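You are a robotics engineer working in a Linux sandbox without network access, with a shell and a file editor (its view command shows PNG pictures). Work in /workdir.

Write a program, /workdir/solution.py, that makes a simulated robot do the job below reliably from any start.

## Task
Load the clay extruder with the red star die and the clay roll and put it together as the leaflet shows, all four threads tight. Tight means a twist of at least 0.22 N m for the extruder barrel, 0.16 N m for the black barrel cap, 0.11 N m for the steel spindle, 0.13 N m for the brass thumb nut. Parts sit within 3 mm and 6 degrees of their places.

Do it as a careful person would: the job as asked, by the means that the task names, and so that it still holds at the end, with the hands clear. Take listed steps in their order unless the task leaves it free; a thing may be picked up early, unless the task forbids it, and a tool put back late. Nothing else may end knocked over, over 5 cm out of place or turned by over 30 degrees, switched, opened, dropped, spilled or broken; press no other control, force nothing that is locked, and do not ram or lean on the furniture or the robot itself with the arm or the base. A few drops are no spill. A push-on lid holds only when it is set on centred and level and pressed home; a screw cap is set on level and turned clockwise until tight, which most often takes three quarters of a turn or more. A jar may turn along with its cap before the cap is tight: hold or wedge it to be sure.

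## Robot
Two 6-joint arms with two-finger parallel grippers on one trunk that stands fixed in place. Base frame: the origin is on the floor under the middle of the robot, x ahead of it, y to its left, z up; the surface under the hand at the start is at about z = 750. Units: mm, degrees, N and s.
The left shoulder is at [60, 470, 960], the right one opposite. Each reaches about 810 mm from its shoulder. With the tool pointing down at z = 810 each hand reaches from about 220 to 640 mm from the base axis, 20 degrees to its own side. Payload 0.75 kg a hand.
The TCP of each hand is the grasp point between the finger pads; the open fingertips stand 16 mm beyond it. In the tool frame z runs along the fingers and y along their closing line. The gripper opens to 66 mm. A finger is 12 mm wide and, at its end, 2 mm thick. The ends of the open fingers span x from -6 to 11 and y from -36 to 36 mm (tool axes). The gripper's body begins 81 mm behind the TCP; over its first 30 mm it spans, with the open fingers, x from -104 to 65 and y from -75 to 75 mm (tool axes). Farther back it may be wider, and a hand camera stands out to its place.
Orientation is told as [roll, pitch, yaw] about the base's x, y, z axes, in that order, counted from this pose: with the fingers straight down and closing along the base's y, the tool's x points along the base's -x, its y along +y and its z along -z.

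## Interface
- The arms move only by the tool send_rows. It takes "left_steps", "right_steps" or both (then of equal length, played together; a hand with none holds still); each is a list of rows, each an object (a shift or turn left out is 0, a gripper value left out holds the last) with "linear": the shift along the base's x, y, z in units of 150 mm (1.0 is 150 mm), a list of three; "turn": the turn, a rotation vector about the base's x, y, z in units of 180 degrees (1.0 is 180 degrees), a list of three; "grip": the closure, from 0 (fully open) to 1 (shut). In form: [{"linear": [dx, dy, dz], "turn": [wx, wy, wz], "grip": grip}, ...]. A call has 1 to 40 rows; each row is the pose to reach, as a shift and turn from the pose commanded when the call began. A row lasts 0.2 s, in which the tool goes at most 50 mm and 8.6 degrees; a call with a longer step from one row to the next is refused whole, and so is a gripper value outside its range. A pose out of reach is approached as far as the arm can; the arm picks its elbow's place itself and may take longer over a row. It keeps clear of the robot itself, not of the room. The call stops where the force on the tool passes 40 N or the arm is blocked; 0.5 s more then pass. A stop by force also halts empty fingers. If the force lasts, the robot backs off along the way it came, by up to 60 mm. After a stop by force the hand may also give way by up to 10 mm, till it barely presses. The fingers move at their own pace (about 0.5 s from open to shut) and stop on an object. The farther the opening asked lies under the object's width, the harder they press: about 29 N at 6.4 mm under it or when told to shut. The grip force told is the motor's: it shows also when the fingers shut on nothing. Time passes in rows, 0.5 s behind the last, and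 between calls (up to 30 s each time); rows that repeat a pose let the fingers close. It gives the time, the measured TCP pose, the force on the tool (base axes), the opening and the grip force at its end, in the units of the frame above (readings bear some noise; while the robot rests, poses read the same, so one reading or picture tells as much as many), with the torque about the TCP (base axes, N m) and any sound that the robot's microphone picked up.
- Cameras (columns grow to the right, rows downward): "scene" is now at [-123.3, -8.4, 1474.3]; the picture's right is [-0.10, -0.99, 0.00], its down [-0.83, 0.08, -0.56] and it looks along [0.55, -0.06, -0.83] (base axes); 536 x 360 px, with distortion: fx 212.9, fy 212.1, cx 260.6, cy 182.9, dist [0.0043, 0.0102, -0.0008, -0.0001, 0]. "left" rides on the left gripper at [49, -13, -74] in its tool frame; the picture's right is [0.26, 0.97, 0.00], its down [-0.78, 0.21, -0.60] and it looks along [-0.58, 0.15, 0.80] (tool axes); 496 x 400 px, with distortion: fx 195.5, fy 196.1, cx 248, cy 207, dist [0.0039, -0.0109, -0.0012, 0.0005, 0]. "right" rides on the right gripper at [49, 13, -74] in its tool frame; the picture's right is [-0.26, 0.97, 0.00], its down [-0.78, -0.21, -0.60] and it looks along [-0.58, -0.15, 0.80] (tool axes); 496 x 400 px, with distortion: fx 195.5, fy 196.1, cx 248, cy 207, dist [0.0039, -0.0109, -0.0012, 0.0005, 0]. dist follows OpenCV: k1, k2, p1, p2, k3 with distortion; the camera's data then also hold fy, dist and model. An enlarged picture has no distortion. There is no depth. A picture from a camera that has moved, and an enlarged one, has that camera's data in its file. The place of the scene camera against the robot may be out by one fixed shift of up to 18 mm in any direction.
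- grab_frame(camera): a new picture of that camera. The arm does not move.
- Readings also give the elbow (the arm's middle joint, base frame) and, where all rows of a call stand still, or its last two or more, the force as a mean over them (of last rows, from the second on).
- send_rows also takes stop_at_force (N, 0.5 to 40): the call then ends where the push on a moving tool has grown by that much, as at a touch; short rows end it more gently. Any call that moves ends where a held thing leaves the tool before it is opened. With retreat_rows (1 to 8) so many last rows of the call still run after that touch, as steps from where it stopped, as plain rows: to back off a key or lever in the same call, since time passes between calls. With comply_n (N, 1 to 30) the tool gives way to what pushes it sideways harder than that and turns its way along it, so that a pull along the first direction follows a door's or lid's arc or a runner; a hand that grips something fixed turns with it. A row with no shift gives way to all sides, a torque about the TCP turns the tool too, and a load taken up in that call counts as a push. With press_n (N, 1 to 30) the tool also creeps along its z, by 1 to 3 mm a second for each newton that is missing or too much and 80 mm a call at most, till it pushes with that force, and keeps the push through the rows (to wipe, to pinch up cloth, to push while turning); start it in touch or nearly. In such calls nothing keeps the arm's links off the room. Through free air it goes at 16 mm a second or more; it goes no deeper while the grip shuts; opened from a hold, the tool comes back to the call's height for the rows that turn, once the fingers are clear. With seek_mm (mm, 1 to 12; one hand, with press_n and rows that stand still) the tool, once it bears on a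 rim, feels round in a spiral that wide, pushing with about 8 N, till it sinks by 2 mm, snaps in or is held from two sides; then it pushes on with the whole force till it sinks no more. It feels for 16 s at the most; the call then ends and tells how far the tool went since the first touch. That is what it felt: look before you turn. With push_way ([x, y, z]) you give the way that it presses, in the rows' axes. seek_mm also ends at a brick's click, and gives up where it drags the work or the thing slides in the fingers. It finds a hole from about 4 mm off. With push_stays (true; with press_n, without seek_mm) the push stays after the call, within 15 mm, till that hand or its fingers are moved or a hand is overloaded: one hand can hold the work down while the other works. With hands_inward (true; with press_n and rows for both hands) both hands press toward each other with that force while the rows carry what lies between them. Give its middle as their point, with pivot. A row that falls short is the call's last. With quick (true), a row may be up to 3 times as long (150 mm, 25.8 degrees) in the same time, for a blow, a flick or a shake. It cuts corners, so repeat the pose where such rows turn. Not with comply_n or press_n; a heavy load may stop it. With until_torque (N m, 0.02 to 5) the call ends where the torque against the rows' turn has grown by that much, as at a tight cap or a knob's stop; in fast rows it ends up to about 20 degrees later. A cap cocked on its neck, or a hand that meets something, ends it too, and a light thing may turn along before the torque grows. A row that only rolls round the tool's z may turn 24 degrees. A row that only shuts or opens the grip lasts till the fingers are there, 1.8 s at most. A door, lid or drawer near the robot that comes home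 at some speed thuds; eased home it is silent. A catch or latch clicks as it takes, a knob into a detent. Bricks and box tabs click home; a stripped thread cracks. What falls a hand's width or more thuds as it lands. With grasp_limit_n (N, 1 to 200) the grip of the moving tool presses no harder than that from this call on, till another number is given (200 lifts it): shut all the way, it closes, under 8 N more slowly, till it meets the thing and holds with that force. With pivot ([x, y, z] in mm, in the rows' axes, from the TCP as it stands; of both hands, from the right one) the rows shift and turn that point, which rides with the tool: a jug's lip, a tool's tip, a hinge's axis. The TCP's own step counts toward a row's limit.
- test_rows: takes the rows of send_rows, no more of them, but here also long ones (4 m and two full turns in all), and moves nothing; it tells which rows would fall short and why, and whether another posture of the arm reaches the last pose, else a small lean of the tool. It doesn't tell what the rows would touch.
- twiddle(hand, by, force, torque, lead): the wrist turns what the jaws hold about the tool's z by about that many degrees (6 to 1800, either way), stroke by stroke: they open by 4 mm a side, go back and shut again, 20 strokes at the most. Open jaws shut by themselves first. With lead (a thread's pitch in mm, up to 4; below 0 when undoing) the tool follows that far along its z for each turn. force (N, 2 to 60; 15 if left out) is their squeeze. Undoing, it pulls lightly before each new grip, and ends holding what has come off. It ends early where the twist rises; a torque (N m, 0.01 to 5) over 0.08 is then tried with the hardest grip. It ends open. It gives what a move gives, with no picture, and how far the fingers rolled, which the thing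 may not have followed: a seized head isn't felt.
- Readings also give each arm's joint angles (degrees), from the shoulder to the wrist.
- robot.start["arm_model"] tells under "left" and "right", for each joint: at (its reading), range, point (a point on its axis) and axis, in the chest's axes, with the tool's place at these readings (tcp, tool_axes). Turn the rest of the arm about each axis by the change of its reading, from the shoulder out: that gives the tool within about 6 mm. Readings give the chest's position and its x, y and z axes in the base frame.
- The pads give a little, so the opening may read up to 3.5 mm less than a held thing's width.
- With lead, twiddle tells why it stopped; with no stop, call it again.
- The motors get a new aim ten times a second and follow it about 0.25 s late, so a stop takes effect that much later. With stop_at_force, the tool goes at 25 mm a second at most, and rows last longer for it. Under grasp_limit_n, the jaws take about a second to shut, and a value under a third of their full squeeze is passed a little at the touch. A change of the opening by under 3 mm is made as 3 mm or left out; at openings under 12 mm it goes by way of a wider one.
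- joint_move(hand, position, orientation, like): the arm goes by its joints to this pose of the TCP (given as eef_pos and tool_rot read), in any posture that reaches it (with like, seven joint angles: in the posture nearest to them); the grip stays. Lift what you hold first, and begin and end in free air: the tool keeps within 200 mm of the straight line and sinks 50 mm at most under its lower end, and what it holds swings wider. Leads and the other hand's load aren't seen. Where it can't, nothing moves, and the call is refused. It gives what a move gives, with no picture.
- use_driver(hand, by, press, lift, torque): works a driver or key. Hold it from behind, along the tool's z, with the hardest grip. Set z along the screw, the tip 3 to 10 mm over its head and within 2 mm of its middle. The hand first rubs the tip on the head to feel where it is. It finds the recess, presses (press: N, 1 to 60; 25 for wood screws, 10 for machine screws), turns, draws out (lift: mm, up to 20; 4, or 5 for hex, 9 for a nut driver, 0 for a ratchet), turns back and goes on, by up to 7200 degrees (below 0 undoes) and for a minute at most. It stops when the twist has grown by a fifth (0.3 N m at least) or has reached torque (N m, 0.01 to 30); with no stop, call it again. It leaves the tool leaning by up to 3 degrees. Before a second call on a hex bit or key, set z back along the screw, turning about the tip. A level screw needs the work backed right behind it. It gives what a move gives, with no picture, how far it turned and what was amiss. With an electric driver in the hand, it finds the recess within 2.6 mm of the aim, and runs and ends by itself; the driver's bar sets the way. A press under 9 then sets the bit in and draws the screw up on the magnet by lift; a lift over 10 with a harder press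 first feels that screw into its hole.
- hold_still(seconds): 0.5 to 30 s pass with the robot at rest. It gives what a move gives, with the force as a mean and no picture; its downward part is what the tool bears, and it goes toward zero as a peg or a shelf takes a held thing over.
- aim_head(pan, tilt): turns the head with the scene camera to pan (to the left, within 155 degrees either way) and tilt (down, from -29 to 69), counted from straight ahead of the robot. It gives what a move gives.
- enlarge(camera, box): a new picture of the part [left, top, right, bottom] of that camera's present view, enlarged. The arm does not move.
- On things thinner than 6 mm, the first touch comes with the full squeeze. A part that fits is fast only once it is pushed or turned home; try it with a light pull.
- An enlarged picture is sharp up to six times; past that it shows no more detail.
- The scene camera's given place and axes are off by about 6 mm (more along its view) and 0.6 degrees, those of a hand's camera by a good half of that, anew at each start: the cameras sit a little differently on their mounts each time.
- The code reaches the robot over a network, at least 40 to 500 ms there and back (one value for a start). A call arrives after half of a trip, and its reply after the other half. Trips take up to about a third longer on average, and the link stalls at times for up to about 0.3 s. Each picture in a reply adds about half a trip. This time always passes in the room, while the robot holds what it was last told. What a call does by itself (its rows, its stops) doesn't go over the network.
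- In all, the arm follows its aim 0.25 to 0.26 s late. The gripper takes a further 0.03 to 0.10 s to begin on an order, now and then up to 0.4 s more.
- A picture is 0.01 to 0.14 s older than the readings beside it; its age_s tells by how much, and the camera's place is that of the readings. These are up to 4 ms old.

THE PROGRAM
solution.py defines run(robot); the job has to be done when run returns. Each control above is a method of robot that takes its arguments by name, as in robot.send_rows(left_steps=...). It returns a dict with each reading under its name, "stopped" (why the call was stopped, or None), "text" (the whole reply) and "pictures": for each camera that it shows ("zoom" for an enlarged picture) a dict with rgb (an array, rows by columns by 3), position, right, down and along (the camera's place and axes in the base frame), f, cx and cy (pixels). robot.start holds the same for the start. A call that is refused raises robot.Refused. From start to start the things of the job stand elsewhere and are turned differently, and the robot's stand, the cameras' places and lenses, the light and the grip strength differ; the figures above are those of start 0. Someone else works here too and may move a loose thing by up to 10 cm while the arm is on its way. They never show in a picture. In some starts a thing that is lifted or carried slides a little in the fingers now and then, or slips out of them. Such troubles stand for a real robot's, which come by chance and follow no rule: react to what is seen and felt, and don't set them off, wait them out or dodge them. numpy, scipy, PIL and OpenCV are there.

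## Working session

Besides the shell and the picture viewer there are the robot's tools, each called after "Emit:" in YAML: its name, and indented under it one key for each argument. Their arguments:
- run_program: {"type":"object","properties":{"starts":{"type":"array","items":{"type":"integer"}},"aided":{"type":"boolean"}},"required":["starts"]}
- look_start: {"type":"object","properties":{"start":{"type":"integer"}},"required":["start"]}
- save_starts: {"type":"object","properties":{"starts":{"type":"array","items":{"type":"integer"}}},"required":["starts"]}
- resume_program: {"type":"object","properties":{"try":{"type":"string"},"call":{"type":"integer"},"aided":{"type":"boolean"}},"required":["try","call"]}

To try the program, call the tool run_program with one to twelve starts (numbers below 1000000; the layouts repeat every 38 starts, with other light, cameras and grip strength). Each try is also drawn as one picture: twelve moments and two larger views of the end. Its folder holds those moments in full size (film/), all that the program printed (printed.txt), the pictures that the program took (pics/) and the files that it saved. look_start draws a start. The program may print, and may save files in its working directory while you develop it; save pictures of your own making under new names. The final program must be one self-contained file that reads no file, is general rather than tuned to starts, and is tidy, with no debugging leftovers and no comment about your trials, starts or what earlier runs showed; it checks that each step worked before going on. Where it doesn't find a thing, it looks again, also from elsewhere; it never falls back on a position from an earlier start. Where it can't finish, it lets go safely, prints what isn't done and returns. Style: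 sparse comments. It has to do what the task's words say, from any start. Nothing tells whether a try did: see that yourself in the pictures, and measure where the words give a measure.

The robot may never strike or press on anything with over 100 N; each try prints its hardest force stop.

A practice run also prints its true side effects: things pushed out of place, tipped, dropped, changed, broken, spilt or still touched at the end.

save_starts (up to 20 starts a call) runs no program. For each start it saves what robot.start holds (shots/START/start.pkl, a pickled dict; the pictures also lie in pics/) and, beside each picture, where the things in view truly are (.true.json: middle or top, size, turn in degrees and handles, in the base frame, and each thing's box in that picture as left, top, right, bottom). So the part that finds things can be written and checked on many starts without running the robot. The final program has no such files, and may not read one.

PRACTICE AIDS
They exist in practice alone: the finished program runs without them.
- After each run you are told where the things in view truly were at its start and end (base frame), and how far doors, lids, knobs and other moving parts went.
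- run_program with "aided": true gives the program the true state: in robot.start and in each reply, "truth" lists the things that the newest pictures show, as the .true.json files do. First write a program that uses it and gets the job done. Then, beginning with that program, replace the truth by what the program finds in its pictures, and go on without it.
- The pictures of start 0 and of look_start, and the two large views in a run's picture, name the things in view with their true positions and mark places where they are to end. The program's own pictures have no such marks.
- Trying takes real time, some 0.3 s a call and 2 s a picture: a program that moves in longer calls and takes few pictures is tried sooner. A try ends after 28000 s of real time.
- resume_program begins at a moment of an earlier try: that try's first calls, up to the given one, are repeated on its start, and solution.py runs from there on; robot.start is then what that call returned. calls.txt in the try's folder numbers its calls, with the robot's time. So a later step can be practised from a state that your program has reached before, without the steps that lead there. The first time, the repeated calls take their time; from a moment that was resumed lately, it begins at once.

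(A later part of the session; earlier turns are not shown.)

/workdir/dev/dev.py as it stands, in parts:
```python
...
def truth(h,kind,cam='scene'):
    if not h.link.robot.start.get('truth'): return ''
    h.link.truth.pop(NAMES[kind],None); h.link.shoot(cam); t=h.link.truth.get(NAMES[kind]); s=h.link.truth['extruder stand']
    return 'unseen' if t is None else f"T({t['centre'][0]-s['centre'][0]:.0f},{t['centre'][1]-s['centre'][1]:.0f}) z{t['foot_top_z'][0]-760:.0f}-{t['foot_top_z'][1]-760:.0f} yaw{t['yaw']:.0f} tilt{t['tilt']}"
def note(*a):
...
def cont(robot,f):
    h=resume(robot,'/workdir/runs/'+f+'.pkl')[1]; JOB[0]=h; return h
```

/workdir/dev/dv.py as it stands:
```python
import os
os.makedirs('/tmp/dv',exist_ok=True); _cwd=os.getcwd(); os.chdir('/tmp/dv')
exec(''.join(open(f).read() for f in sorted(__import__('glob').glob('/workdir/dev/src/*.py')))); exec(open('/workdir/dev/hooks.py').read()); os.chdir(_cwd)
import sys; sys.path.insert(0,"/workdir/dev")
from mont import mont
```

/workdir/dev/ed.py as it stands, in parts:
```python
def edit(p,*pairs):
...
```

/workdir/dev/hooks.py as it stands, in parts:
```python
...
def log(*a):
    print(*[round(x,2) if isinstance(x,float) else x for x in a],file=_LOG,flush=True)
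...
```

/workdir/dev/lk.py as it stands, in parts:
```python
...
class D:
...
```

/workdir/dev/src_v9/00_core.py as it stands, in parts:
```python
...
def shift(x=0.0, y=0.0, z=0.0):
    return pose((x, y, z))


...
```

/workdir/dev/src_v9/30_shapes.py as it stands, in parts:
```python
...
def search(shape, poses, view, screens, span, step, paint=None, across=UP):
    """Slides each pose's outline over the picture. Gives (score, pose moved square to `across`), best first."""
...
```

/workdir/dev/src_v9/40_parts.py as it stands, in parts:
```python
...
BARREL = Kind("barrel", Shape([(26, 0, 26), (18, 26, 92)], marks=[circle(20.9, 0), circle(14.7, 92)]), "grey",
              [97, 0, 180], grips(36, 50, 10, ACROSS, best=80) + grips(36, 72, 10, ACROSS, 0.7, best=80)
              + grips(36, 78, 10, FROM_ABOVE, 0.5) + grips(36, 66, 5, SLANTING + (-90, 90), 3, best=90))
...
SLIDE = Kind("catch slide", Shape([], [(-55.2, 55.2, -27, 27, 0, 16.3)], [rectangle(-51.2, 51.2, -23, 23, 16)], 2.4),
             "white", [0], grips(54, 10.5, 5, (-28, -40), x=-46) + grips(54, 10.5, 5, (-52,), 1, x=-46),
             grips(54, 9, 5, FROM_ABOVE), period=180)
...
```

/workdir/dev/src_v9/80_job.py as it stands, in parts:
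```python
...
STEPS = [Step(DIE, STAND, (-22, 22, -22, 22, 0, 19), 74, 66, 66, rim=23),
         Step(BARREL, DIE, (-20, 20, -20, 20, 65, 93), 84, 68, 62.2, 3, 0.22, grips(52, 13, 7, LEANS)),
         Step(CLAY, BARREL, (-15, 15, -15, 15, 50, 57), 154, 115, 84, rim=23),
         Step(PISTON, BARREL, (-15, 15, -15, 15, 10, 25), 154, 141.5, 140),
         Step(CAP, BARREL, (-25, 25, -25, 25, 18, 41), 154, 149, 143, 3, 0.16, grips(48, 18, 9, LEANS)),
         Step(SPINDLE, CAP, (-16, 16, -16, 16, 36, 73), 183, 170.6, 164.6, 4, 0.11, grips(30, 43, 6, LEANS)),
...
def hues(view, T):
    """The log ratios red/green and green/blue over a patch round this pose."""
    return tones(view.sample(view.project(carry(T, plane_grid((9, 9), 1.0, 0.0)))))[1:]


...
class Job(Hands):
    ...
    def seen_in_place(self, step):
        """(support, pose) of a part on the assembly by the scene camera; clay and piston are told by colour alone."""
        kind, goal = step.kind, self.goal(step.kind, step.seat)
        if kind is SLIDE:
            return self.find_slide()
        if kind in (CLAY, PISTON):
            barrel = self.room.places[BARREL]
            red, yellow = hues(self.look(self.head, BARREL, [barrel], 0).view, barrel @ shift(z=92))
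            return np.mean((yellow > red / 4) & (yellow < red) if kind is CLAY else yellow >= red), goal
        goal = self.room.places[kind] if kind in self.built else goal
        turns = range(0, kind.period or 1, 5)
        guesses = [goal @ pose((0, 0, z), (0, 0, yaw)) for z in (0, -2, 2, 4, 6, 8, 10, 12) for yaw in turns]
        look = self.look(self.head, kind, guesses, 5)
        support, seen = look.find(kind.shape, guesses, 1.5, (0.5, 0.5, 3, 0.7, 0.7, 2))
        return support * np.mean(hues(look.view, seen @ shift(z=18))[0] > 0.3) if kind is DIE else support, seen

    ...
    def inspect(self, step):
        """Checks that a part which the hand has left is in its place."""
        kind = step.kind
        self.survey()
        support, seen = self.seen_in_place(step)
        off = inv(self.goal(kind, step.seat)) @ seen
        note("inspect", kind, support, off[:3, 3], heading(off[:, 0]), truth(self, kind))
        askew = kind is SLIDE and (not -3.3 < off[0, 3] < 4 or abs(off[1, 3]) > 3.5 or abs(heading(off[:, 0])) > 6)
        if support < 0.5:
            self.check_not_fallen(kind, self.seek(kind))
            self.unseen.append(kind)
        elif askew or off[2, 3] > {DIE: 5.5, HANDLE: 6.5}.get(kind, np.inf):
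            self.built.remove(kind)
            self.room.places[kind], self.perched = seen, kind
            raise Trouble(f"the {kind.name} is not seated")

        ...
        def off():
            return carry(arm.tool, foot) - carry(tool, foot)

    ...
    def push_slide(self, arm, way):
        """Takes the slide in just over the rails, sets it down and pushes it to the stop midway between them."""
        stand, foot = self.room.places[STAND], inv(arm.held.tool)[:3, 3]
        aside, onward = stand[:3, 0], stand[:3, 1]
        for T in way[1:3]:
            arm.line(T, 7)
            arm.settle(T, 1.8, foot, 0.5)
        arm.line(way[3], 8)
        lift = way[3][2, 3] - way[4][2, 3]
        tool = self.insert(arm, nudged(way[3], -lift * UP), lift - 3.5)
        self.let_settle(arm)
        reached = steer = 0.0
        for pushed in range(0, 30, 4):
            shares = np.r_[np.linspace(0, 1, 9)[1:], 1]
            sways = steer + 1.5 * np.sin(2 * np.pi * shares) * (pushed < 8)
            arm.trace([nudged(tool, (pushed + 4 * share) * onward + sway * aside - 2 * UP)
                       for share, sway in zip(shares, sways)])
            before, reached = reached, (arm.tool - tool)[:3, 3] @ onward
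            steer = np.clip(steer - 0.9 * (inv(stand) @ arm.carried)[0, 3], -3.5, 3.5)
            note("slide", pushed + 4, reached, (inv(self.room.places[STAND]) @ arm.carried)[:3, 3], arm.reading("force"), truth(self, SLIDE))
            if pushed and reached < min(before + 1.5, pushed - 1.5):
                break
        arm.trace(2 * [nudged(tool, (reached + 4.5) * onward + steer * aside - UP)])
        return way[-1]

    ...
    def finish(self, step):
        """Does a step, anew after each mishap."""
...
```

View /tmp/m1.png

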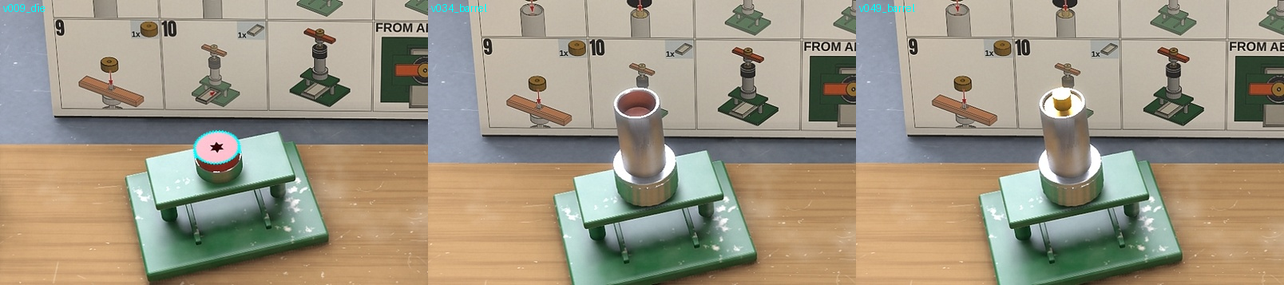

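```bash
cd /workdir/dev; grep -h "inspect catch" ../runs/03[6-9]_*/log.txt ../runs/04*_*/log.txt | sed 's/.*\[\(.*\)\].*/\1/' | awk '{printf "%s ",$1}'; echo; cat > /tmp/hs.py <<'EOF'
exec(open('/workdir/dev/lk.py').read())
import sys
rows=[]
for d in sorted(glob.glob('/workdir/runs/03[79]_start*')+glob.glob('/workdir/runs/04*_start*')):
    L=open(d+'/log.txt').read().split('\n')
    vs=sorted(glob.glob(d+'/v*.pkl'))
    out={}
    for i,l in enumerate(L):
        if ' inspect red star' in l and 'die' not in out:
            n=int(re.search(r'look v(\d+)',L[i-1]).group(1)); x=D(f'{d}/v{n:03d}.pkl')
            r,y=hues(x.view,x.T@shift(z=18)); out['die']=(np.percentile(r,25),np.median(r),np.median(y))
    for f in vs:
        if glob.glob(f[:-4]+'_barrel.jpg'):
            x=D(f)
            if not x.finds and x.by in('scene','head') or (not x.finds):
                r,y=hues(x.view,x.places[BARREL]@shift(z=92)) if BARREL in x.places else hues(x.view,x.places['barrel']@shift(z=92))
                out.setdefault('b',[]).append((np.median(r),np.median(y)))
    print(d[14:],np.round(out.get('die',0),2),' '.join(f'({a:.2f},{b:.2f})' for a,b in out.get('b',[])))
EOF
cat dev.py; python3 /tmp/hs.py 2>&1 | tail -40
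```

```text
-2. -1. 0. -0.5 0. -0. -0.5 -1. -4.5 -2.5 0. -8.47 -9. -9. -9.47 -1. -0. 0. -0.5 1. -0. 0. 0.03 1.95 -0. -0.5 -0.5 -1. 0.03 0. -0. 0. -0.5 -0.5 -1. -1. -0.5 0. 0. -0.5 0. 1. -2. 0. 1. -2. 0. 0. 
NAMES={STAND:'extruder stand',DIE:'red star die',BARREL:'extruder barrel',CLAY:'red clay roll',PISTON:'brass piston',CAP:'black barrel cap',SPINDLE:'steel spindle',HANDLE:'orange handle bar',NUT:'brass thumb nut',SLIDE:'white catch slide',BLUE_DIE:'blue round die',YELLOW_DIE:'yellow square die'}
JOB=[None]; PICS=[0]; _SV=[]
def true_place(link,board,kind):
    t=link.truth[NAMES[kind]]; T=truth_pose(link,board,NAMES[kind])
    if kind is SLIDE: T=T@spin(2,90)
    tilt=t.get('tilt',0)
    if tilt>60: T=T@spin(1,-tilt if kind is SPINDLE else tilt)
    return T@pose(-kind.shape.middle)
def truth(h,kind,cam='scene'):
    if not h.link.robot.start.get('truth'): return ''
    h.link.truth.pop(NAMES[kind],None); h.link.shoot(cam); t=h.link.truth.get(NAMES[kind]); s=h.link.truth['extruder stand']
    return 'unseen' if t is None else f"T({t['centre'][0]-s['centre'][0]:.0f},{t['centre'][1]-s['centre'][1]:.0f}) z{t['foot_top_z'][0]-760:.0f}-{t['foot_top_z'][1]-760:.0f} yaw{t['yaw']:.0f} tilt{t['tilt']}"
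def note(*a):
    h=JOB[0]
    if a[0]=='survey':
        k,sc,T=a[1:]; d=''
        if T is not None and NAMES[k] in getattr(h.link,'truth',{}):
            e=norm((carry(T,k.shape.middle)-carry(true_place(h.link,h.board,k),k.shape.middle))); d=f'[{e:.0f}]' if e>4 else ''
        _SV.append(f"{k.name.split()[-1][:3]}{sc:.2f}{d}"); return
    if _SV: log('survey',*_SV); _SV.clear()
    log(f"{getattr(h.link,'count',0)}|{h.link.state['time_s']:.0f}" if h else '',*[x.name if isinstance(x,Kind) else x for x in a])
def snap(view,items,tag,screens=()):
    cv2.imwrite(f'v{PICS[0]:03d}_{tag}.jpg',overlay(view,items,screens=screens)[...,::-1]); PICS[0]+=1
import sys
_look,_find=Hands.look,Look.find
def _l(self,camera,kind,*a,**k):
    L=_look(self,camera,kind,*a,**k); L.kind=kind; L.n=PICS[0]; PICS[0]+=1; L.by=sys._getframe(1).f_code.co_name; L.finds=[]
    v=copy.copy(L.view); L.plain=v
    if L.by in('find_square','seen_in_place'): cv2.imwrite(f'v{L.n:03d}_{kind.name.split()[-1]}.jpg',v.rgb[...,::-1]); dump((v,L.screens,kind,L.by,L.across,L.axes,[],dict(self.room.places)),f'v{L.n:03d}.pkl')
    L.places=dict(self.room.places)
    return L
def _fi(L,shape,guesses,span,spread):
    s,T=_find(L,shape,guesses,span,spread)
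    if hasattr(L,'n'):
        kind=next(k for k in (L.kind,*NAMES) if k.shape is shape)
        note('look',f'v{L.n}',kind,round(s,2),*(['wide'] if len(guesses)>20 else [turn_between(guesses[0],T).round(1)]),(carry(T,shape.middle)-carry(guesses[0],shape.middle)).round(1))
        L.finds.append((kind,np.array(guesses[:40]),span,spread,s,T))
        best=max(L.finds,key=lambda f:f[4])
        cv2.imwrite(f'v{L.n:03d}_{L.kind.name.split()[-1]}.jpg',overlay(L.view,[(best[0].shape,best[5])],screens=L.screens)[...,::-1])
        dump((L.plain,L.screens,L.kind,L.by,L.across,L.axes,L.finds,L.places),f'v{L.n:03d}.pkl')
    return s,T
Hands.look,Look.find=_l,_fi
_Sinit=Survey.__init__
def _si(self,room,view,wood):
    _Sinit(self,room,view,wood); cv2.imwrite(f'v{PICS[0]:03d}_survey.jpg',view.rgb[...,::-1]); dump((copy.copy(view).__dict__.__class__({k:v for k,v in view.__dict__.items() if k not in('shading','fields')}),wood,room.frame,list(room.fixed),dict(room.places),list(JOB[0].built) if JOB[0] else [],getattr(JOB[0].link,'truth',None) if JOB[0] else None),f's{PICS[0]:03d}.pkl'); PICS[0]+=1
Survey.__init__=_si
def save(h,name): dump((h.link,h),name+'.pkl'); note('SAVED',name)
def cont(robot,f):
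    h=resume(robot,'/workdir/runs/'+f+'.pkl')[1]; JOB[0]=h; return h
037_start38 [0.72 0.73 0.06] (0.79,0.06) (0.57,0.26) (0.56,0.26) (0.27,0.89)
037_start43 [0.75 0.77 0.05] (0.82,0.06) (0.61,0.33) (0.61,0.33) (0.33,0.97)
037_start44 [0.76 0.77 0.04] (0.90,0.03) (0.59,0.26) (0.59,0.27) (0.23,0.82)
037_start45 [0.89 0.9  0.03] (0.96,0.04) (0.58,0.27) (0.58,0.27) (0.27,1.00)
037_start47 [0.61 0.62 0.07] (0.68,0.06) (0.57,0.26) (0.56,0.27) (0.21,0.50)
037_start48 [0.77 0.78 0.04] (0.90,0.03) (0.57,0.28) (0.57,0.28) (0.28,1.00)
037_start51 [0.89 0.91 0.06] (1.03,0.04) (0.61,0.27) (0.61,0.27) (0.35,1.01)
037_start53 [0.84 0.85 0.11] (0.91,0.11) (0.58,0.34) (0.58,0.34) (0.36,1.26)
037_start54 [0.73 0.75 0.08] (0.81,0.09) (0.57,0.32) (0.57,0.31) (0.36,1.16)
037_start55 [0.57 0.59 0.05] (0.88,0.06) (0.56,0.26) (0.56,0.26) (0.22,0.64)
037_start56 [0.67 0.69 0.09] (0.87,0.06) (0.58,0.28) (0.58,0.28) (0.34,0.97)
037_start57 [0.39 0.41 0.07] (0.60,0.07) (0.54,0.23) (0.55,0.23) (0.16,0.29)
039_start130 [0.64 0.65 0.08] (0.87,0.07) (0.54,0.31) (0.54,0.31) (0.32,1.10)
039_start39 [0.9  0.92 0.06] (0.97,0.04) (0.61,0.28) (0.61,0.28) (0.36,1.17)
039_start40 [0.7  0.71 0.07] (1.05,0.09) (0.62,0.34) (0.62,0.33) (0.30,0.99)
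039_start41 [0.53 0.54 0.07] (0.72,0.07) (0.56,0.27) (0.56,0.27) (0.14,0.34)
039_start42 [0.48 0.5  0.03] (0.70,0.03) (0.54,0.24) (0.54,0.24) (0.15,0.45)
039_start46 [ 0.56  0.58 -0.01] (0.86,-0.02) (0.60,0.26) (0.59,0.26) (0.21,0.55)
039_start49 [1.06 1.08 0.12] (0.71,0.05) (0.62,0.32) (0.62,0.32) (0.36,1.13)
039_start50 [0.7  0.7  0.02] (0.81,-0.02) (0.53,0.23) (0.53,0.23) (0.23,0.86)
039_start52 [0.74 0.76 0.05] (0.88,0.07) (0.62,0.31) (0.62,0.31) (0.30,0.93)
039_start92 [ 0.57  0.59 -0.01] (0.85,0.00) (0.57,0.30) (0.57,0.30) (0.24,0.86)
039_start94 [0.81 0.83 0.04] (0.69,0.03) (0.55,0.26) (0.55,0.26) (0.32,1.02)
039_start95 [0.75 0.77 0.05] (0.92,0.05) (0.61,0.30) (0.60,0.30) (0.32,1.04)
040_start81 [0.71 0.72 0.04] (0.80,0.06) (0.59,0.30) (0.59,0.29) (0.33,1.10)
040_start83 [0.76 0.77 0.08] (1.05,0.09) (0.60,0.33) (0.60,0.33) (0.28,1.03)
040_start89 [0.6  0.61 0.04] (0.78,0.03) (0.51,0.24) (0.51,0.24) (0.16,0.58)
040_start93 [0.92 0.93 0.1 ] (0.91,0.09) (0.57,0.30) (0.56,0.30) (0.31,1.06)
041_start121 [0.84 0.85 0.08] (0.96,0.07) (0.61,0.31) (0.61,0.31) (0.33,1.03)
041_start127 [ 0.25  0.26 -0.07] (0.52,-0.08) (0.48,0.12) (0.48,0.12) (0.11,0.36)
041_start132 [0.84 0.85 0.06] (0.96,0.07) (0.60,0.32) (0.60,0.32) (0.34,1.09)
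041_start87 [0.87 0.88 0.06] (0.64,0.00) (0.56,0.28) (0.56,0.28) (0.32,1.10)
```

```bash
cd /workdir/dev; python3 - <<'EOF'
from ed import edit
edit('src/80_job.py',
 ("(yellow > red / 4) & (yellow < red)","(yellow > red / 5.5) & (yellow < red)"),
 ("seen @ shift(z=18))[0] > 0.3)","seen @ shift(z=18))[0] > 0.15)"),
 ("if pushed and reached < min(before + 1.5, pushed - 1.5):","if reached < min(before + 1.5, pushed - 3.5):"),
 ("(reached + 4.5) * onward","(reached + 5.5) * onward"),
 ("not -3.3 < off[0, 3] < 4","not -2.2 < off[0, 3] < 4"))
EOF
git diff --no-index src_v9/80_job.py src/80_job.py | grep '^[+-]'; cat ed.py; cat src/70_hands.py
```

```text
def edit(p,*pairs):
    p='/workdir/dev/src/'+p; s=open(p).read()
    for a,b in pairs:
        if isinstance(a,tuple):
            i=s.index(a[0]); j=s.index(a[1],i) if a[1] else len(s); s=s[:i]+b+s[j:]
        else:
            assert s.count(a)==1,(p,a,s.count(a)); s=s.replace(a,b)
    open(p,'w').write(s)


# ---------------------------------------------------------------- looking, reaching and gripping

RETREATS = ((20, 45, 0), (35, 30, 0), (45, 0, 0), (5, 50, 0), (25, 15, 0), (10, 20, 50), (5, 0, 70), (0, 30, 0),
            (15, 0, 0))
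LIFTS = ((50, 0, 0), (45, 20, 0), (30, 0, 0), (25, 35, 0), (12, 0, 100))


def awkwardness(q):
    """What a posture costs; infinite where the arm cannot hold it."""
    with np.errstate(invalid="ignore", divide="ignore"):
        cost = (np.abs(q[..., 3]) / 120 + np.abs(q[..., 5]) / 240 + 25 / np.abs(q[..., 4]) + 20 / (q[..., 2] - 12)
                + 0.22 * np.maximum(39 - q[..., 2], 0) + 2 * ~within_limits(q, 9))
        return np.where(within_limits(q) & (np.abs(q[..., 4]) > 7) & (q[..., 2] > 23), cost, np.inf)


def nearest_turn(tools, T):
    return tools[np.einsum("nij,ij->n", tools[:, :3, :3], T[:3, :3]).argmax()]


def raised_by(tools, height, back=0.0):
    """Tool poses drawn back along the fingers and lifted within the plane between them."""
    closing = tools[..., :3, 1]
    moved = tools.copy()
    moved[..., :3, 3] += height * unit(UP - closing * closing[..., 2:]) - back * tools[..., :3, 2]
    return moved


class Stance:
    """Tool poses that an arm can take one after the other, with the postures for them."""

    def __init__(self, arm, grip, cost, tools, joints):
        self.arm, self.grip, self.cost, self.tools, self.joints = arm, grip, cost, tools, joints


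class Hands:
    """What both arms do with the things in the room."""

    def __init__(self, robot):
        self.link = Link(robot)
        self.head = Head(self.link)
        self.arms = Arm(self.link, "left"), Arm(self.link, "right")
        self.board = self.room = self.taken = self.perched = None
        self.built, self.sighted = [], {}

    # ------------------------------------------------------------ getting ready

    def get_ready(self):
        retrying(self.start, (50, 56, 44, 50))

    def start(self, tilt):
        for arm in self.arms:
            if self.room is None:
                arm.swing(arm.home)
            else:
                self.park(arm)
        self.link.call("aim_head", pan=0, tilt=tilt)
        self.head.correction = np.eye(4)
        self.board = Board(self.head)
        self.room, self.built = Room(self.board.frame, self.arms), []
        self.survey(self.board.tiles)
        for arm in self.arms:
            self.calibrate(arm)
            self.park(arm)

    def over_board(self, arm, reach, swing, z, tilt=0, lean=0, roll=0):
        """Takes the hand over the board if it can get there."""
        swing += (arm.side * -self.board.frame[1, 3]) / 12
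        out = pose(shoulder(arm.side) * [1, 1, 0], (0, 0, -arm.side * swing))
        turn = spin(1, tilt) @ spin(0, arm.side * lean) @ TOOL_DOWN @ spin(2, arm.side * roll)
        q = np.clip(arm.postures(out @ shift(reach, 0, z) @ turn)[0], JOINT_LOW + 8, JOINT_HIGH - 8)
        free = np.isfinite(q).all() and self.room.arm_gaps(arm, q, arm.width, self.room.obstacles(arm))[0] > 14
        if free:
            self.go(arm, q)
            arm.rest()
        return free

    def calibrate(self, arm):
        """The hand's camera finds itself over the board from many postures."""
        arm.sightings = []
        for lookout in ((400, 35, 950, 0, 0, 0), (480, 50, 940, -25, 0, 70), (430, 25, 930, 10, 15, -80),
                        (500, 45, 960, 0, -15, 150), (620, 55, 940, -40, 0, -150), (520, 30, 920, -15, 25, 30),
                        (450, 55, 930, -10, -25, -40), (500, 45, 915, 0, 0, -130), (600, 50, 930, -40, -10, 110),
                        (560, 45, 950, -55, 0, 175), (540, 35, 940, -35, 0, 0), (470, 45, 950, -20, 10, -10)):
            if self.over_board(arm, *lookout):
                found = self.board.locate(arm.wide(), len(arm.sightings) < 3)
                note("cal", arm.name, None if found is None else np.r_[turn_between(arm.camera_now(), found[0]), found[0][:3, 3] - arm.camera_now()[:3, 3]])
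                if found is not None:
                    arm.learn(*found)
        if len(arm.sightings) < 5:
            raise Trouble(f"the {arm.name} camera cannot find itself over the board")

    # ------------------------------------------------------------ finding things

    def surveyor(self, tiles):
        view = top_view(tiles, self.board.frame)
        return Survey(self.room, view, self.board.colour(view))

    def move_assembly(self, change):
        for kind in self.built:
            self.room.places[kind] = change @ self.room.places[kind]

    def survey(self, tiles=None):
        """Finds the stand and the loose things with the scene camera."""
        if tiles is None:
            self.make_way(self.head)
            tiles = self.board.tiles_of(self.head)
        survey, places = self.surveyor(tiles), self.room.places
        if not self.built:
            survey.find_leaflet()
            score, stand = survey.find(STAND)
            note("survey", STAND, score, stand)
            if score < 0.4:
                raise Trouble("the stand is not to be seen")
            places[STAND], self.built = stand @ spin(2, 180 * faces_back(survey.view, [], stand)), [STAND]
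        else:
            survey.screens += [(kind.shape, places[kind]) for kind in self.built[1:]]
            score, stand = survey.judge(STAND, places[STAND])
            del survey.screens[len(self.room.fixed):]
            if score < 0.45:
                score, stand = survey.find(STAND)
            note("survey", STAND, score, stand)
            if score > 0.4:
                moved = inv(places[STAND]) @ stand
                moved = shift(*moved[:2, 3]) @ spin(2, wrap(heading(moved[:, 0]), 180))
                self.move_assembly(places[STAND] @ moved @ inv(places[STAND]))
        kept = {kind: T for kind, T in places.items() if kind in self.built or kind is self.perched}
        for kind, T in kept.items():
            survey.explain(kind.shape, T)
        found = survey.find_all([kind for kind in LOOSE if kind not in kept], 0.3)
        for kind, T in self.sighted.items():
            if kind in found and kind.distance(T, found[kind]) < 20:
                found[kind] = T
        self.room.places = {**kept, **found}
        return survey

    def seek(self, kind):
        """(score, pose) of a thing sought all over the table and on the stand, at last through the hands' cameras."""
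        best = (0.0, None)
        for camera, swing in [(self.head, None)] + list(itertools.product(self.arms, (25, 55))):
            if best[0] > 0.6:
                break
            if swing is not None:
                self.make_way(camera)
                if not self.over_board(camera, 350, swing, 1010):
                    continue
            survey = self.surveyor(self.board.tiles_of(camera, wide=True))
            survey.screens.append((STAND.shape, self.room.places[STAND]))
            for shape, T in self.room.things([kind, STAND]):
                survey.explain(shape, T)
            best = max(best, survey.find(kind), key=first)
            note("seek", kind, best[0])
        return best

    def screens(self, arm, but=(), tool=None):
        tool = arm.tool if tool is None else tool
        solids = finger_screens(tool, arm.width) + self.room.things(but)
        if arm.held is not None and arm.held.kind not in but:
            solids.append((arm.held.kind.shape, tool @ inv(arm.held.tool)))
        return solids

    def look(self, camera, kind, places, span, focus=None):
        """An enlarged picture that takes in a thing, or a part of it, within span of these places."""
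        points = np.concatenate([carry(T, kind.shape.corners if focus is None else focus) for T in places])
        points = np.concatenate([points + span * way for way in np.r_[np.eye(3), -np.eye(3)[:2]]])
        if camera is self.head:
            return Look(camera.close_up(points) or camera.wide(), self.room.things([kind]))
        camera.rest()
        view, screens = camera.close_up(points) or camera.wide(), self.screens(camera, [kind])
        if camera.held is not None and camera.held.kind is kind:
            return Look(view, screens, view.pose[:3, 2], camera.tool[:3, :3])
        return Look(view, screens)

    def viewpoint(self, arm, kind, focus, near):
        """Goes to a posture close to the given one from which the hand's camera sees that part of the thing."""
        T = self.room.places[kind]
        middle = carry(T, focus.mean(0))
        edges = kind.shape.edges[:, :3]
        edges = carry(T, edges[((edges >= focus.min(0)) & (edges <= focus.max(0))).all(1)][::3])
        facing = heading(arm.tool_at(near)[:3, 2] + 0.1 * unit(middle - shoulder(arm.side)))
        tools = []
        for turn, down, aside, low, distance in itertools.product(
                (0, -25, 25), (25, 40, 55), (0, -30, 30), (0, 15, 28), (105, 140, 190)):
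            sight = spin(2, facing + turn)[:3, :3] @ spin(1, down)[:3, 0]
            level = spin(2, facing + turn + aside) @ spin(1, down - low - 53) @ TOOL_DOWN
            tools.append(pose(middle - sight * distance - level[:3, :3] @ arm.mount[:3, 3]) @ level)
        tools = np.array(tools)
        q = arm.postures(tools)
        cost = awkwardness(q) + np.nan_to_num(np.abs(q - near) @ [2, 2, 2, 1, 1, 1]) / 100
        cost += norm(tools[:, :3, 3] - middle)[:, None] / 60
        solids, lens, best = self.room.obstacles(arm), copy.copy(arm.lens), (np.inf, None)
        for index in zip(*np.unravel_index(np.argsort(cost, axis=None), cost.shape)):
            if cost[index] >= best[0]:
                break
            tool = tools[index[0]]
            lens.pose = tool @ arm.mount
            if lens.margin(lens.project(middle)) < 45:
                continue
            total = cost[index] + 8 * (1 - in_sight(lens, edges, self.screens(arm, [kind], tool)).mean())
            if total < best[0] and self.room.arm_gaps(arm, q[index], arm.width, solids, arm.load())[0] > 8:
                total += 0 if self.room.passable(arm, near, q[index], [near, q[index]], 10) else 4
                best = min(best, (total, q[index]), key=first)
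        if best[1] is None:
            raise Trouble(f"no place from which to look at the {kind.name}")
        arm.trail.append(near)
        self.go(arm, best[1])

    def refit(self, look, kind, place):
        """(support, pose) of a thing thought to lie there; where it fits badly, other ways of lying are tried."""
        shape, middle = kind.shape, carry(place, kind.shape.middle)
        flat = self.room.over_edge(middle, shape.radius + 5) is None and kind is not self.perched
        tilt = 0.3 if flat and abs(place[2, 2]) > 0.99 else 5
        yaws = (0,) if kind.upright(place) else (0, -3, 3, -6, 6, -10, 10)
        guesses = [nudged(place, turn=(0, 0, yaw), about=middle) for yaw in yaws]
        best = look.find(shape, guesses, 12, (tilt, tilt, 4, 5, 5, 0.8 if flat else 3))
        if best[0] > 0.85 or kind is self.perched:
            return best
        guesses = kind.lyings(middle, kind.rests)
        guesses += self.room.tipped(guesses, middle, shape.radius + 5, (-9, 8, 16, 25, 35, 46))
        guesses = [shift(z=-self.room.clearance(shape, T)[0]) @ T for T in guesses]
        support, seen = look.find(shape, guesses, 15, (5, 5, 5, 5, 5, 1 if flat else 2))
        return (support, seen) if support > max(best[0] + 0.1, 0.6) else best

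    def sight(self, arm, kind):
        """Finds a loose thing anew with the hand's camera; tells whether it is where it was thought to be."""
        place, rival = self.room.places.pop(kind), LOOKALIKES.get(kind)
        self.sighted.pop(kind, None)
        look = self.look(arm, kind, [place], 14)
        support, seen = self.refit(look, kind, place)
        if rival is not None and rival not in self.built:
            rival_support, rival_seen = self.refit(look, rival, place)
            if rival_support > max(support + 0.04, 0.6):
                if rival in self.room.places:
                    self.room.places[kind] = self.room.places[rival]
                self.room.places[rival] = self.sighted[rival] = rival_seen
                raise Trouble(f"that is the {rival.name}, not the {kind.name}")
        if support < 0.5:
            self.perched = None
            raise Trouble(f"the {kind.name} is not where it was")
        self.room.places[kind] = self.sighted[kind] = seen
        return kind.distance(seen, place) < 8 and angle_between(seen[:3, 2], place[:3, 2]) < 5

    # ------------------------------------------------------------ moving

    def stance(self, arm, grip, paths, solids, extra=0.0):
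        """The best of these paths of tool poses, or None."""
        q = np.moveaxis(arm.postures(paths), 2, 1)
        cost = awkwardness(q).max(-1) + np.reshape(extra, (-1, 1))
        with np.errstate(invalid="ignore"):
            cost[~(np.abs(np.diff(q, axis=2)).max((2, 3)) < 55)] = np.inf
        best = None
        for index in zip(*np.unravel_index(np.argsort(cost, axis=None), cost.shape)):
            if cost[index] >= (np.inf if best is None else best.cost):
                break
            gap = self.room.arm_gaps(arm, q[index], grip.opening, solids).min()
            total = cost[index] + 0.5 * max(3 - gap, 0) + 3 * max(-gap, 0)
            if gap > (-6 if grip is arm.held else -3) and (best is None or total < best.cost):
                best = Stance(arm, grip, total, paths[index[0]], q[index])
        return best

    def go(self, arm, q):
        for stop in self.room.route(arm, q):
            arm.trail.append(arm.joints)
            arm.swing(stop)

    def park(self, arm):
        if not arm.parked:
            self.go(arm, arm.home)

    def make_way(self, camera):
        for arm in self.arms:
            if arm is not camera:
                self.park(arm)

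    def back_off(self, arm, moves):
        """Draws the hand away by the freest of the moves (up, back, level back); tells how far it fell short."""
        solids, tool, ways = self.room.obstacles(arm), arm.tool, []
        for rank, (height, back, level) in enumerate(moves):
            goal = nudged(raised_by(tool, height, back), -level * unit(tool[:3, 2] * [1, 1, 0]))
            try:
                path = np.array(arm.line_path(goal, arm.joints, 8))
            except Trouble:
                continue
            gaps = self.room.arm_gaps(arm, path, arm.width, solids, arm.load())
            crowding = -2 * min(gaps.min(), 0) - 0.8 * min(gaps[-1], 12)
            ways.append((rank / 2 + crowding + min(awkwardness(path).max(), 20) / 2, path))
        if not ways:
            return 0.0
        path = min(ways, key=first)[1]
        arm.follow(path)
        return norm((arm.tool_at(path[-1]) - arm.tool)[:3, 3])

    # ------------------------------------------------------------ taking and leaving

    def pickings(self, arm, grip, place):
        """How the arm can come to this grip on a thing at that place, or None."""
        kind = grip.kind
        tools = place @ kind.turns @ grip.tool
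        paths = np.stack([raised_by(tools, 20, 40), raised_by(tools, 12), tools], 1)
        solids = self.room.obstacles(arm, [kind], parked=True) + [(kind.shape, place)]
        return self.stance(arm, grip, paths, solids, angle_between(tools[:, :3, 2], -UP) / 60)

    def pick(self, stance):
        arm, grip, kind = stance.arm, stance.grip, stance.grip.kind
        self.make_way(arm)
        arm.grip(grip.opening)
        self.go(arm, stance.joints[0])
        if not self.sight(arm, kind):
            stance = self.pickings(arm, grip, self.room.places[kind])
            if stance is None:
                raise Trouble(f"the {kind.name} needs another grip")
            self.go(arm, stance.joints[0])
            self.sight(arm, kind)
        turns = spin(2, np.arange(0, 360, kind.period or 1))
        tool = nearest_turn(self.sighted.pop(kind) @ turns @ grip.tool, stance.tools[-1])
        arm.line(raised_by(tool, 18))
        arm.settle(raised_by(tool, 12), 1.5)
        arm.line(raised_by(tool, 2), 5)
        arm.settle(tool, 1.2, upright=0.6)
        arm.grip(0, grasp_limit_n=kind.squeeze)
        note("shut", arm.width, arm.reading("gripper_force"))
        if not -6 < arm.width - grip.width < 2.5:
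            raise Trouble(f"the fingers missed the {kind.name}")
        arm.held, self.taken, self.perched = grip.measured(arm.tool, tool @ inv(grip.tool)), stance, None
        del self.room.places[kind]
        self.lift(arm)
        self.check_hold(arm)

    def lift(self, arm):
        short = self.back_off(arm, LIFTS)
        note("lift", short)
        if short > 18:
            self.let_go(arm, arm.held.opening)
            raise Trouble("what the hand took does not come free")

    def measure_hold(self, arm, doubt=0.1):
        """Sees how the thing sits in the fingers; tells whether it could. A large slip has to be seen more clearly."""
        kind, best = arm.held.kind, (0.0, None)
        slight = [(angle, 0) for angle in (0, -4, 4, -9, 9)]
        large = [*itertools.product((0, -4, 4), (0, -4, 4, -8, 8)), *itertools.product(range(-60, 61, 5), [0])]
        for slips, span, handicap in ((slight, 5, 0.0), (large, 14, doubt)):
            if best[0] < 0.8:
                along, closing, pads = arm.camera_now()[:3, 2], arm.tool[:3, 1], arm.tool[:3, 3]
                guesses = [nudged(arm.carried, depth * along, angle * closing, pads) for angle, depth in slips]
                look = self.look(arm, kind, guesses, span)
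                support, place = look.find(kind.shape, guesses, span, (2.5, 5, 2.5, 2.5, 1.2, 2.5))
                best = max(best, (support - handicap, arm.held.measured(arm.tool, place)), key=first)
        if best[0] > 0.52:
            arm.held = best[1]
        return best[0] > 0.52

    def check_hold(self, arm):
        arm.rest()
        if not (arm.held.fits(arm.width) and self.measure_hold(arm)):
            raise Trouble(f"the {arm.held.kind.name} is not in the fingers as it should be")

    def let_go(self, arm, width):
        arm.relax()
        if arm.held is not None:
            self.room.places[arm.held.kind] = arm.carried
        arm.grip(width, grasp_limit_n=200)
        arm.held = None
        self.back_off(arm, RETREATS)

    def restings(self, kind):
        """(cost, pose) for the ways in which a thing can rest at free spots that are handy for both arms."""
        spots = carry(self.board.frame, plane_grid(BOARD_HALF - 35, 25.0, 12.0).reshape(-1, 3))
        room = self.room.gaps(spots[:, None], kind.shape.radius, self.room.fixed + self.room.things([kind]), 120.0)
        reach = np.maximum(*(norm((spots - shoulder(arm.side))[:, :2]) for arm in self.arms))
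        cost = np.where(room > 5, reach - 3 * np.minimum(room, 45), np.inf)
        for _ in range(7):
            if np.isfinite(cost).any():
                spot = spots[cost.argmin()]
                cost[norm(spots - spot) < 60] = np.inf
                for rank, rest in enumerate(kind.rests):
                    for yaw in [0] if kind.upright(rest) else range(0, kind.period or 360, 30):
                        yield 2.0 * rank, pose(spot - [0, 0, 12], (0, 0, yaw)) @ rest

    def put_down(self, stance):
        arm = stance.arm
        self.go(arm, arm.posture_near(nudged(stance.tools[-1], (0, 0, 35)), stance.joints[-1]))
        self.measure_hold(arm)
        turns = spin(2, np.arange(0, 360, arm.held.kind.period or 1))
        tool = nearest_turn(stance.tools[-1] @ inv(stance.grip.tool) @ turns @ arm.held.tool, stance.tools[-1])
        arm.line(nudged(tool, (0, 0, 12)), 8)
        arm.settle(nudged(tool, (0, 0, 8)), 2.0)
        for depth in (1.5, 2.5, 4):
            arm.line(nudged(tool, (0, 0, -depth)), 3)
            if arm.tool[2, 3] < tool[2, 3] + 1:
                break
        self.let_go(arm, stance.grip.opening)

    def lay_aside(self, arm):
        self.lift(arm)
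        ways = [(cost, self.pickings(arm, arm.held, place)) for cost, place in self.restings(arm.held.kind)]
        self.put_down(min([(cost + s.cost, s) for cost, s in ways if s], key=first, default=(0, self.taken))[1])

    def free_hand(self, arm, tries):
        """Puts down what is still held, unless it is stuck, and draws the hand back."""
        for _ in range(2):
            if arm.held is not None:
                arm.rest()
                if arm.width < 4:
                    arm.held = None
                else:
                    with contextlib.suppress(Trouble):
                        self.lay_aside(arm)
        if arm.held is not None or (tries < 3 and not arm.parked):
            self.let_go(arm, min(arm.width + 16, Arm.OPEN))
        self.park(arm)

    def free_hands(self):
        for arm in self.arms:
            retrying(functools.partial(self.free_hand, arm), range(5))Traceback (most recent call last):
  File "<stdin>", line 2, in <module>
  File "/workdir/dev/ed.py", line 2, in edit
    p='/workdir/dev/src/'+p; s=open(p).read()
                               ~~~~^^^
FileNotFoundError: [Errno 2] No such file or directory: '/workdir/dev/src/src/80_job.py'
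bash: git: command not found
```

```bash
cd /workdir/dev; python3 - <<'EOF'
from ed import edit
edit('80_job.py',
 ("(yellow > red / 4) & (yellow < red)","(yellow > red / 5.5) & (yellow < red)"),
 ("seen @ shift(z=18))[0] > 0.3)","seen @ shift(z=18))[0] > 0.15)"),
 ("if pushed and reached < min(before + 1.5, pushed - 1.5):","if pushed and reached < min(before + 1.5, pushed - 3.5):"),
 ("(reached + 4.5) * onward","(reached + 5.5) * onward"),
 ("not -3.3 < off[0, 3] < 4","not -2.2 < off[0, 3] < 4"))
EOF
diff src_v9/80_job.py src/80_job.py; cat > t17.py <<'EOF'
def run(robot):
    h=cont(robot,RUNNAME+'/nut'); h.finish(STEPS[-1]); note('END',truth(h,SLIDE))
EOF
sed -i "1i RUNNAME='041_start127'" t17.py; python3 build.py hooks.py dev.py t17.py; grep -n "SAVED nut" ../runs/041_*/log.txt; cat hooks.py
```

```text
195c195
<             return np.mean((yellow > red / 4) & (yellow < red) if kind is CLAY else yellow >= red), goal
---
>             return np.mean((yellow > red / 5.5) & (yellow < red) if kind is CLAY else yellow >= red), goal
201c201
<         return support * np.mean(hues(look.view, seen @ shift(z=18))[0] > 0.3) if kind is DIE else support, seen
---
>         return support * np.mean(hues(look.view, seen @ shift(z=18))[0] > 0.15) if kind is DIE else support, seen
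218c218
<         askew = kind is SLIDE and (not -3.3 < off[0, 3] < 4 or abs(off[1, 3]) > 3.5 or abs(heading(off[:, 0])) > 6)
---
>         askew = kind is SLIDE and (not -2.2 < off[0, 3] < 4 or abs(off[1, 3]) > 3.5 or abs(heading(off[:, 0])) > 6)
342c342
<             if pushed and reached < min(before + 1.5, pushed - 1.5):
---
>             if pushed and reached < min(before + 1.5, pushed - 3.5):
344c344
<         arm.trace(2 * [nudged(tool, (reached + 4.5) * onward + steer * aside - UP)])
---
>         arm.trace(2 * [nudged(tool, (reached + 5.5) * onward + steer * aside - UP)])
../runs/041_start121/log.txt:352:735|1238 SAVED nut
../runs/041_start127/log.txt:379:1011|1361 SAVED nut
../runs/041_start132/log.txt:368:741|1152 SAVED nut
../runs/041_start87/log.txt:364:803|1179 SAVED nut
import pickle, time, os
np.set_printoptions(precision=2,suppress=True,linewidth=200)
_LOG=open('log.txt','w')
def log(*a):
    print(*[round(x,2) if isinstance(x,float) else x for x in a],file=_LOG,flush=True)
_call=Link.call
def _c(self,name,**k):
    self.count=getattr(self,'count',0)+1
    r=_call(self,name,**k)
    if 'truth' in r:
        self.truth=getattr(self,'truth',{t['name']:t for t in self.robot.start.get('truth',[])}); self.truth.update({t['name']:t for t in r['truth']})
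    if r.get('stopped') or name in('twiddle',): log('   #',self.count,name,'stopped:',r.get('stopped'))
    extra=[l for l in r['text'].split('\n') if not l.startswith(('left_','right_','chest','head','time_s','taken')) and 'times;' not in l and 'stops so far' not in l and not l.startswith('stopped') and 'joints allow' not in l]
    if extra: log('   #',self.count,name,extra)
    return r
Link.call=_c
def _gs(self):
    d=dict(self.__dict__); d.pop('robot'); d['state']={k:v for k,v in d['state'].items() if k!='pictures'}; return d
Link.__getstate__=_gs
class _P(pickle.Pickler):
    def persistent_id(self,o):
        if isinstance(o,(Kind,Solid)): return next((n for n,v in globals().items() if v is o and n.isupper()),None)
        return o.__name__ if isinstance(o,type) and globals().get(o.__name__) is o else None
    def reducer_override(self,o):
        t=type(o)
        if not isinstance(o,(type,tuple)) and globals().get(t.__name__) is t and t.__module__==__name__:
            st=o.__getstate__(); return (object.__new__,(t,),st)
        return NotImplemented
def dump(o,n):
    with open(n,'wb') as f: _P(f).dump(o)
def load(n):
    u=type('U',(pickle.Unpickler,),{'persistent_load':lambda s,i:globals()[i]})(open(n,'rb')); return u.load()
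def resume(robot,f):
    st=load(f); link=st[0]; link.robot=robot; link.state.update(robot.start); link.count=getattr(link,'count',0)
    return st
def truth_pose(link,board,name):
    b=link.truth['extruder ware board']; t=link.truth[name]
    W=board.frame@inv(pose([b['centre'][0],b['centre'][1],760],(0,0,b['yaw']+90)))
    return W@pose(t['centre'],(0,0,t['yaw']))
def overlay(view,items,scale=1,screens=()):
    im=cv2.resize(view.rgb,None,fx=scale,fy=scale,interpolation=cv2.INTER_CUBIC)
    for k,(shape,T) in enumerate(items):
        uv=drawn(shape,T,view,screens)[1]
        for p in (uv+.5)*scale-.5: cv2.circle(im,(int(p[0]*16),int(p[1]*16)),18,[(0,255,255),(255,0,255),(0,255,0)][k%3],-1,cv2.LINE_AA,4)
    return im
```

Emit:
resume_program:
  try: "041_start127"
  call: 1011
  aided: true

```text
start 127: the program ran to its end; ended at 1482 s after 104 calls; force stops 0; side effects: none; picture: runs/042_start127/film.png
truly, at the start (base frame, mm): extruder stand middle [514.0, 102.0, 797.0], turned -73.0 degrees; red star die middle [445.0, 347.0, 769.0], turned -68.0 degrees; red clay roll middle [457.0, -95.0, 788.0], turned 14.0 degrees; brass piston middle [340.0, 249.0, 772.0], turned -41.0 degrees; orange handle bar middle [437.0, -291.0, 766.0], turned 162.0 degrees; white catch slide middle [360.0, -40.0, 768.0], turned -94.0 degrees; extruder barrel middle [517.0, 365.0, 783.0], turned 100.0 degrees; black barrel cap middle [388.0, -127.0, 780.0], turned 175.0 degrees; steel spindle middle [584.0, -288.0, 775.0], turned -19.0 degrees; brass thumb nut middle [475.0, -157.0, 766.0], turned -70.0 degrees; blue round die middle [345.0, 190.0, 769.0], turned -90.0 degrees; yellow square die middle [345.0, 340.0, 769.0], turned -90.0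 degrees; extruder ware board middle [440.0, 30.0, 763.0], turned -90.0 degrees
truly, at the end (base frame, mm): extruder stand middle [515.0, 101.0, 797.0], turned -74.0 degrees; red clay roll middle [516.0, 101.0, 872.0], turned 37.0 degrees; brass piston middle [515.0, 101.0, 912.0], turned 171.0 degrees; orange handle bar middle [496.0, 285.0, 766.0], turned -9.0 degrees; white catch slide middle [501.0, 96.0, 780.0], turned 106.0 degrees; extruder barrel middle [515.0, 101.0, 868.0], turned 168.0 degrees; black barrel cap middle [515.0, 101.0, 923.0], turned -169.0 degrees; steel spindle middle [617.0, 144.0, 765.0], turned 174.0 degrees; brass thumb nut middle [518.0, 97.0, 949.0], turned -87.0 degrees; yellow square die middle [345.0, 340.0, 769.0], turned -90.0 degrees; blue round die middle [345.0, 190.0, 769.0], turned -90.0 degrees
```

View /workdir/runs/042_start127/film.png

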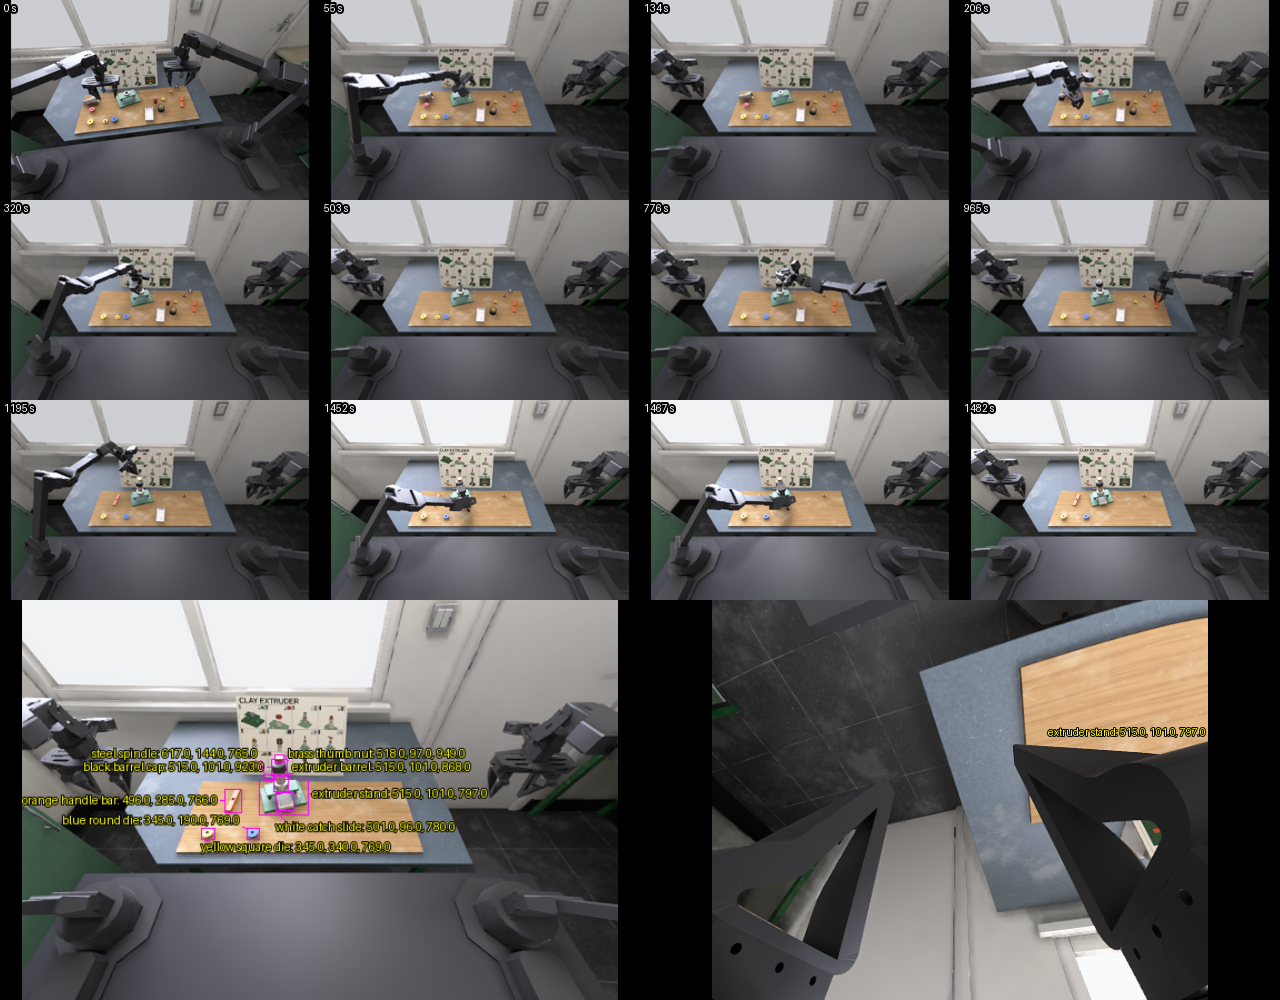

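```bash
cd /workdir/dev; cut -c1-200 ../runs/042_start127/log.txt | grep -v settle; ls ../runs/042_start127 | tr '\n' ' '
```

```text
survey sta0.85 die1.25 die1.23 sli1.00
1019|1365 plan catch slide 12.65 4.56 right 0 [-0.  0. 20.] [323.  -0. 780.]
1023|1374 look v1 catch slide 0.81 [-0.  -0.1 -0.1] [ 0.9  0.3 -0.1]
1023|1374 look v1 catch slide 0.58 wide [ 0.6 -0.2  0.1]
1029|1381 shut 53.3 22.9
1030|1383 lift 1.96
1033|1386 look v2 catch slide 0.87 [0.  0.6 0.3] [4.9 0.7 1.7]
1036|1389 look v3 catch slide 1.0 [ 0.6 -0.7 -0.3] [-0.5 -1.4  0.5]
survey sta0.85 die1.25 die1.21 sli1.12
1050|1399 plan catch slide 6.92 4.56 left -40 [-51.84   0.    22.91] None
1054|1407 look v5 stand 0.67 [ 0.1 -0.1  0.4] [0.6 2.8 0. ]
1054|1407 stop 1.1273961
1059|1416 look v6 catch slide 0.82 [1.2 1.6 0.1] [ 2.4  0.6 -1.3]
1059|1416 look v6 catch slide 0.82 wide [ 2.4  0.7 -0.1]
1064|1422 shut 53.0 22.6
1065|1424 lift 2.24
1068|1427 look v7 catch slide 0.71 [-0.6  0.1  0.2] [-0.4 -1.1 -0. ]
1070|1428 look v8 catch slide 0.86 wide [-0.3 -0.1  0.5]
1070|1428 placing 1.82 [ 67.05  42.68  84.89 -47.66  58.27 111.95]
1076|1438 look v9 catch slide 0.9 [ 0.2  0.3 -0. ] [-1.   0.2  0.2]
1076|1438 short 0.0
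1080|1444 over [-0.46 -0.44  8.52] [-0.48  0.13 -0.11]
1081|1446 down 0 [-0.19 -0.53  2.68] [-0.06  0.01 -0.08] [-2.7  7.1  4.5]
1082|1447 down 0 [-0.3  -1.03  0.7 ] [-0.37  0.03  0.07] [-0.9  1.1  5.6]
1086|1452 slide 4 0.34 [  1.09 -26.73  12.73] [-7.7 11.2  5.6] T(-24,-9) z12-28 yaw107 tilt0
1088|1455 slide 8 7.35 [  0.55 -19.73  12.89] [-7.6 10.9  4.3] T(-17,-6) z12-28 yaw107 tilt0
1090|1457 slide 12 8.09 [  1.56 -18.99  12.68] [-3.9 -0.1  6.9] T(-16,-7) z12-28 yaw106 tilt0
1092|1460 slide 16 8.74 [  1.53 -18.25  12.96] [-6.6  1.2  6.4] T(-16,-7) z12-28 yaw106 tilt0
1094|1463 slide 20 11.54 [  2.11 -15.54  12.68] [-11.2   9.7   6.7] T(-13,-5) z12-28 yaw106 tilt0
1096|1466 slide 24 11.7 [  2.1  -15.41  12.68] [-12.5   9.8   7.8] T(-14,-5) z12-28 yaw106 tilt0
1098|1467 rest [-0.6  -2.03  0.58] 0.34 T(-14,-5) z12-28 yaw106 tilt0
survey sta0.81 die1.25 die1.23
1113|1478 look v11 stand 0.85 [0. 0. 0.] [-0.2 -0.2  0.2]
1114|1478 inspect catch slide 0.99534017 [-0.  0.  0.] 1.5 T(-14,-5) z12-28 yaw106 tilt0
1115|1478 END T(-14,-5) z12-28 yaw106 tilt0
calls.txt film film.png log.txt pics printed.txt s000.pkl s004.pkl s010.pkl solution.py v000_survey.jpg v001.pkl v001_slide.jpg v002.pkl v002_slide.jpg v003.pkl v003_slide.jpg v004_survey.jpg v005.pkl v005_stand.jpg v006.pkl v006_slide.jpg v007.pkl v007_slide.jpg v008.pkl v008_slide.jpg v009.pkl v009_slide.jpg v010_survey.jpg v011.pkl v011_stand.jpg 
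```

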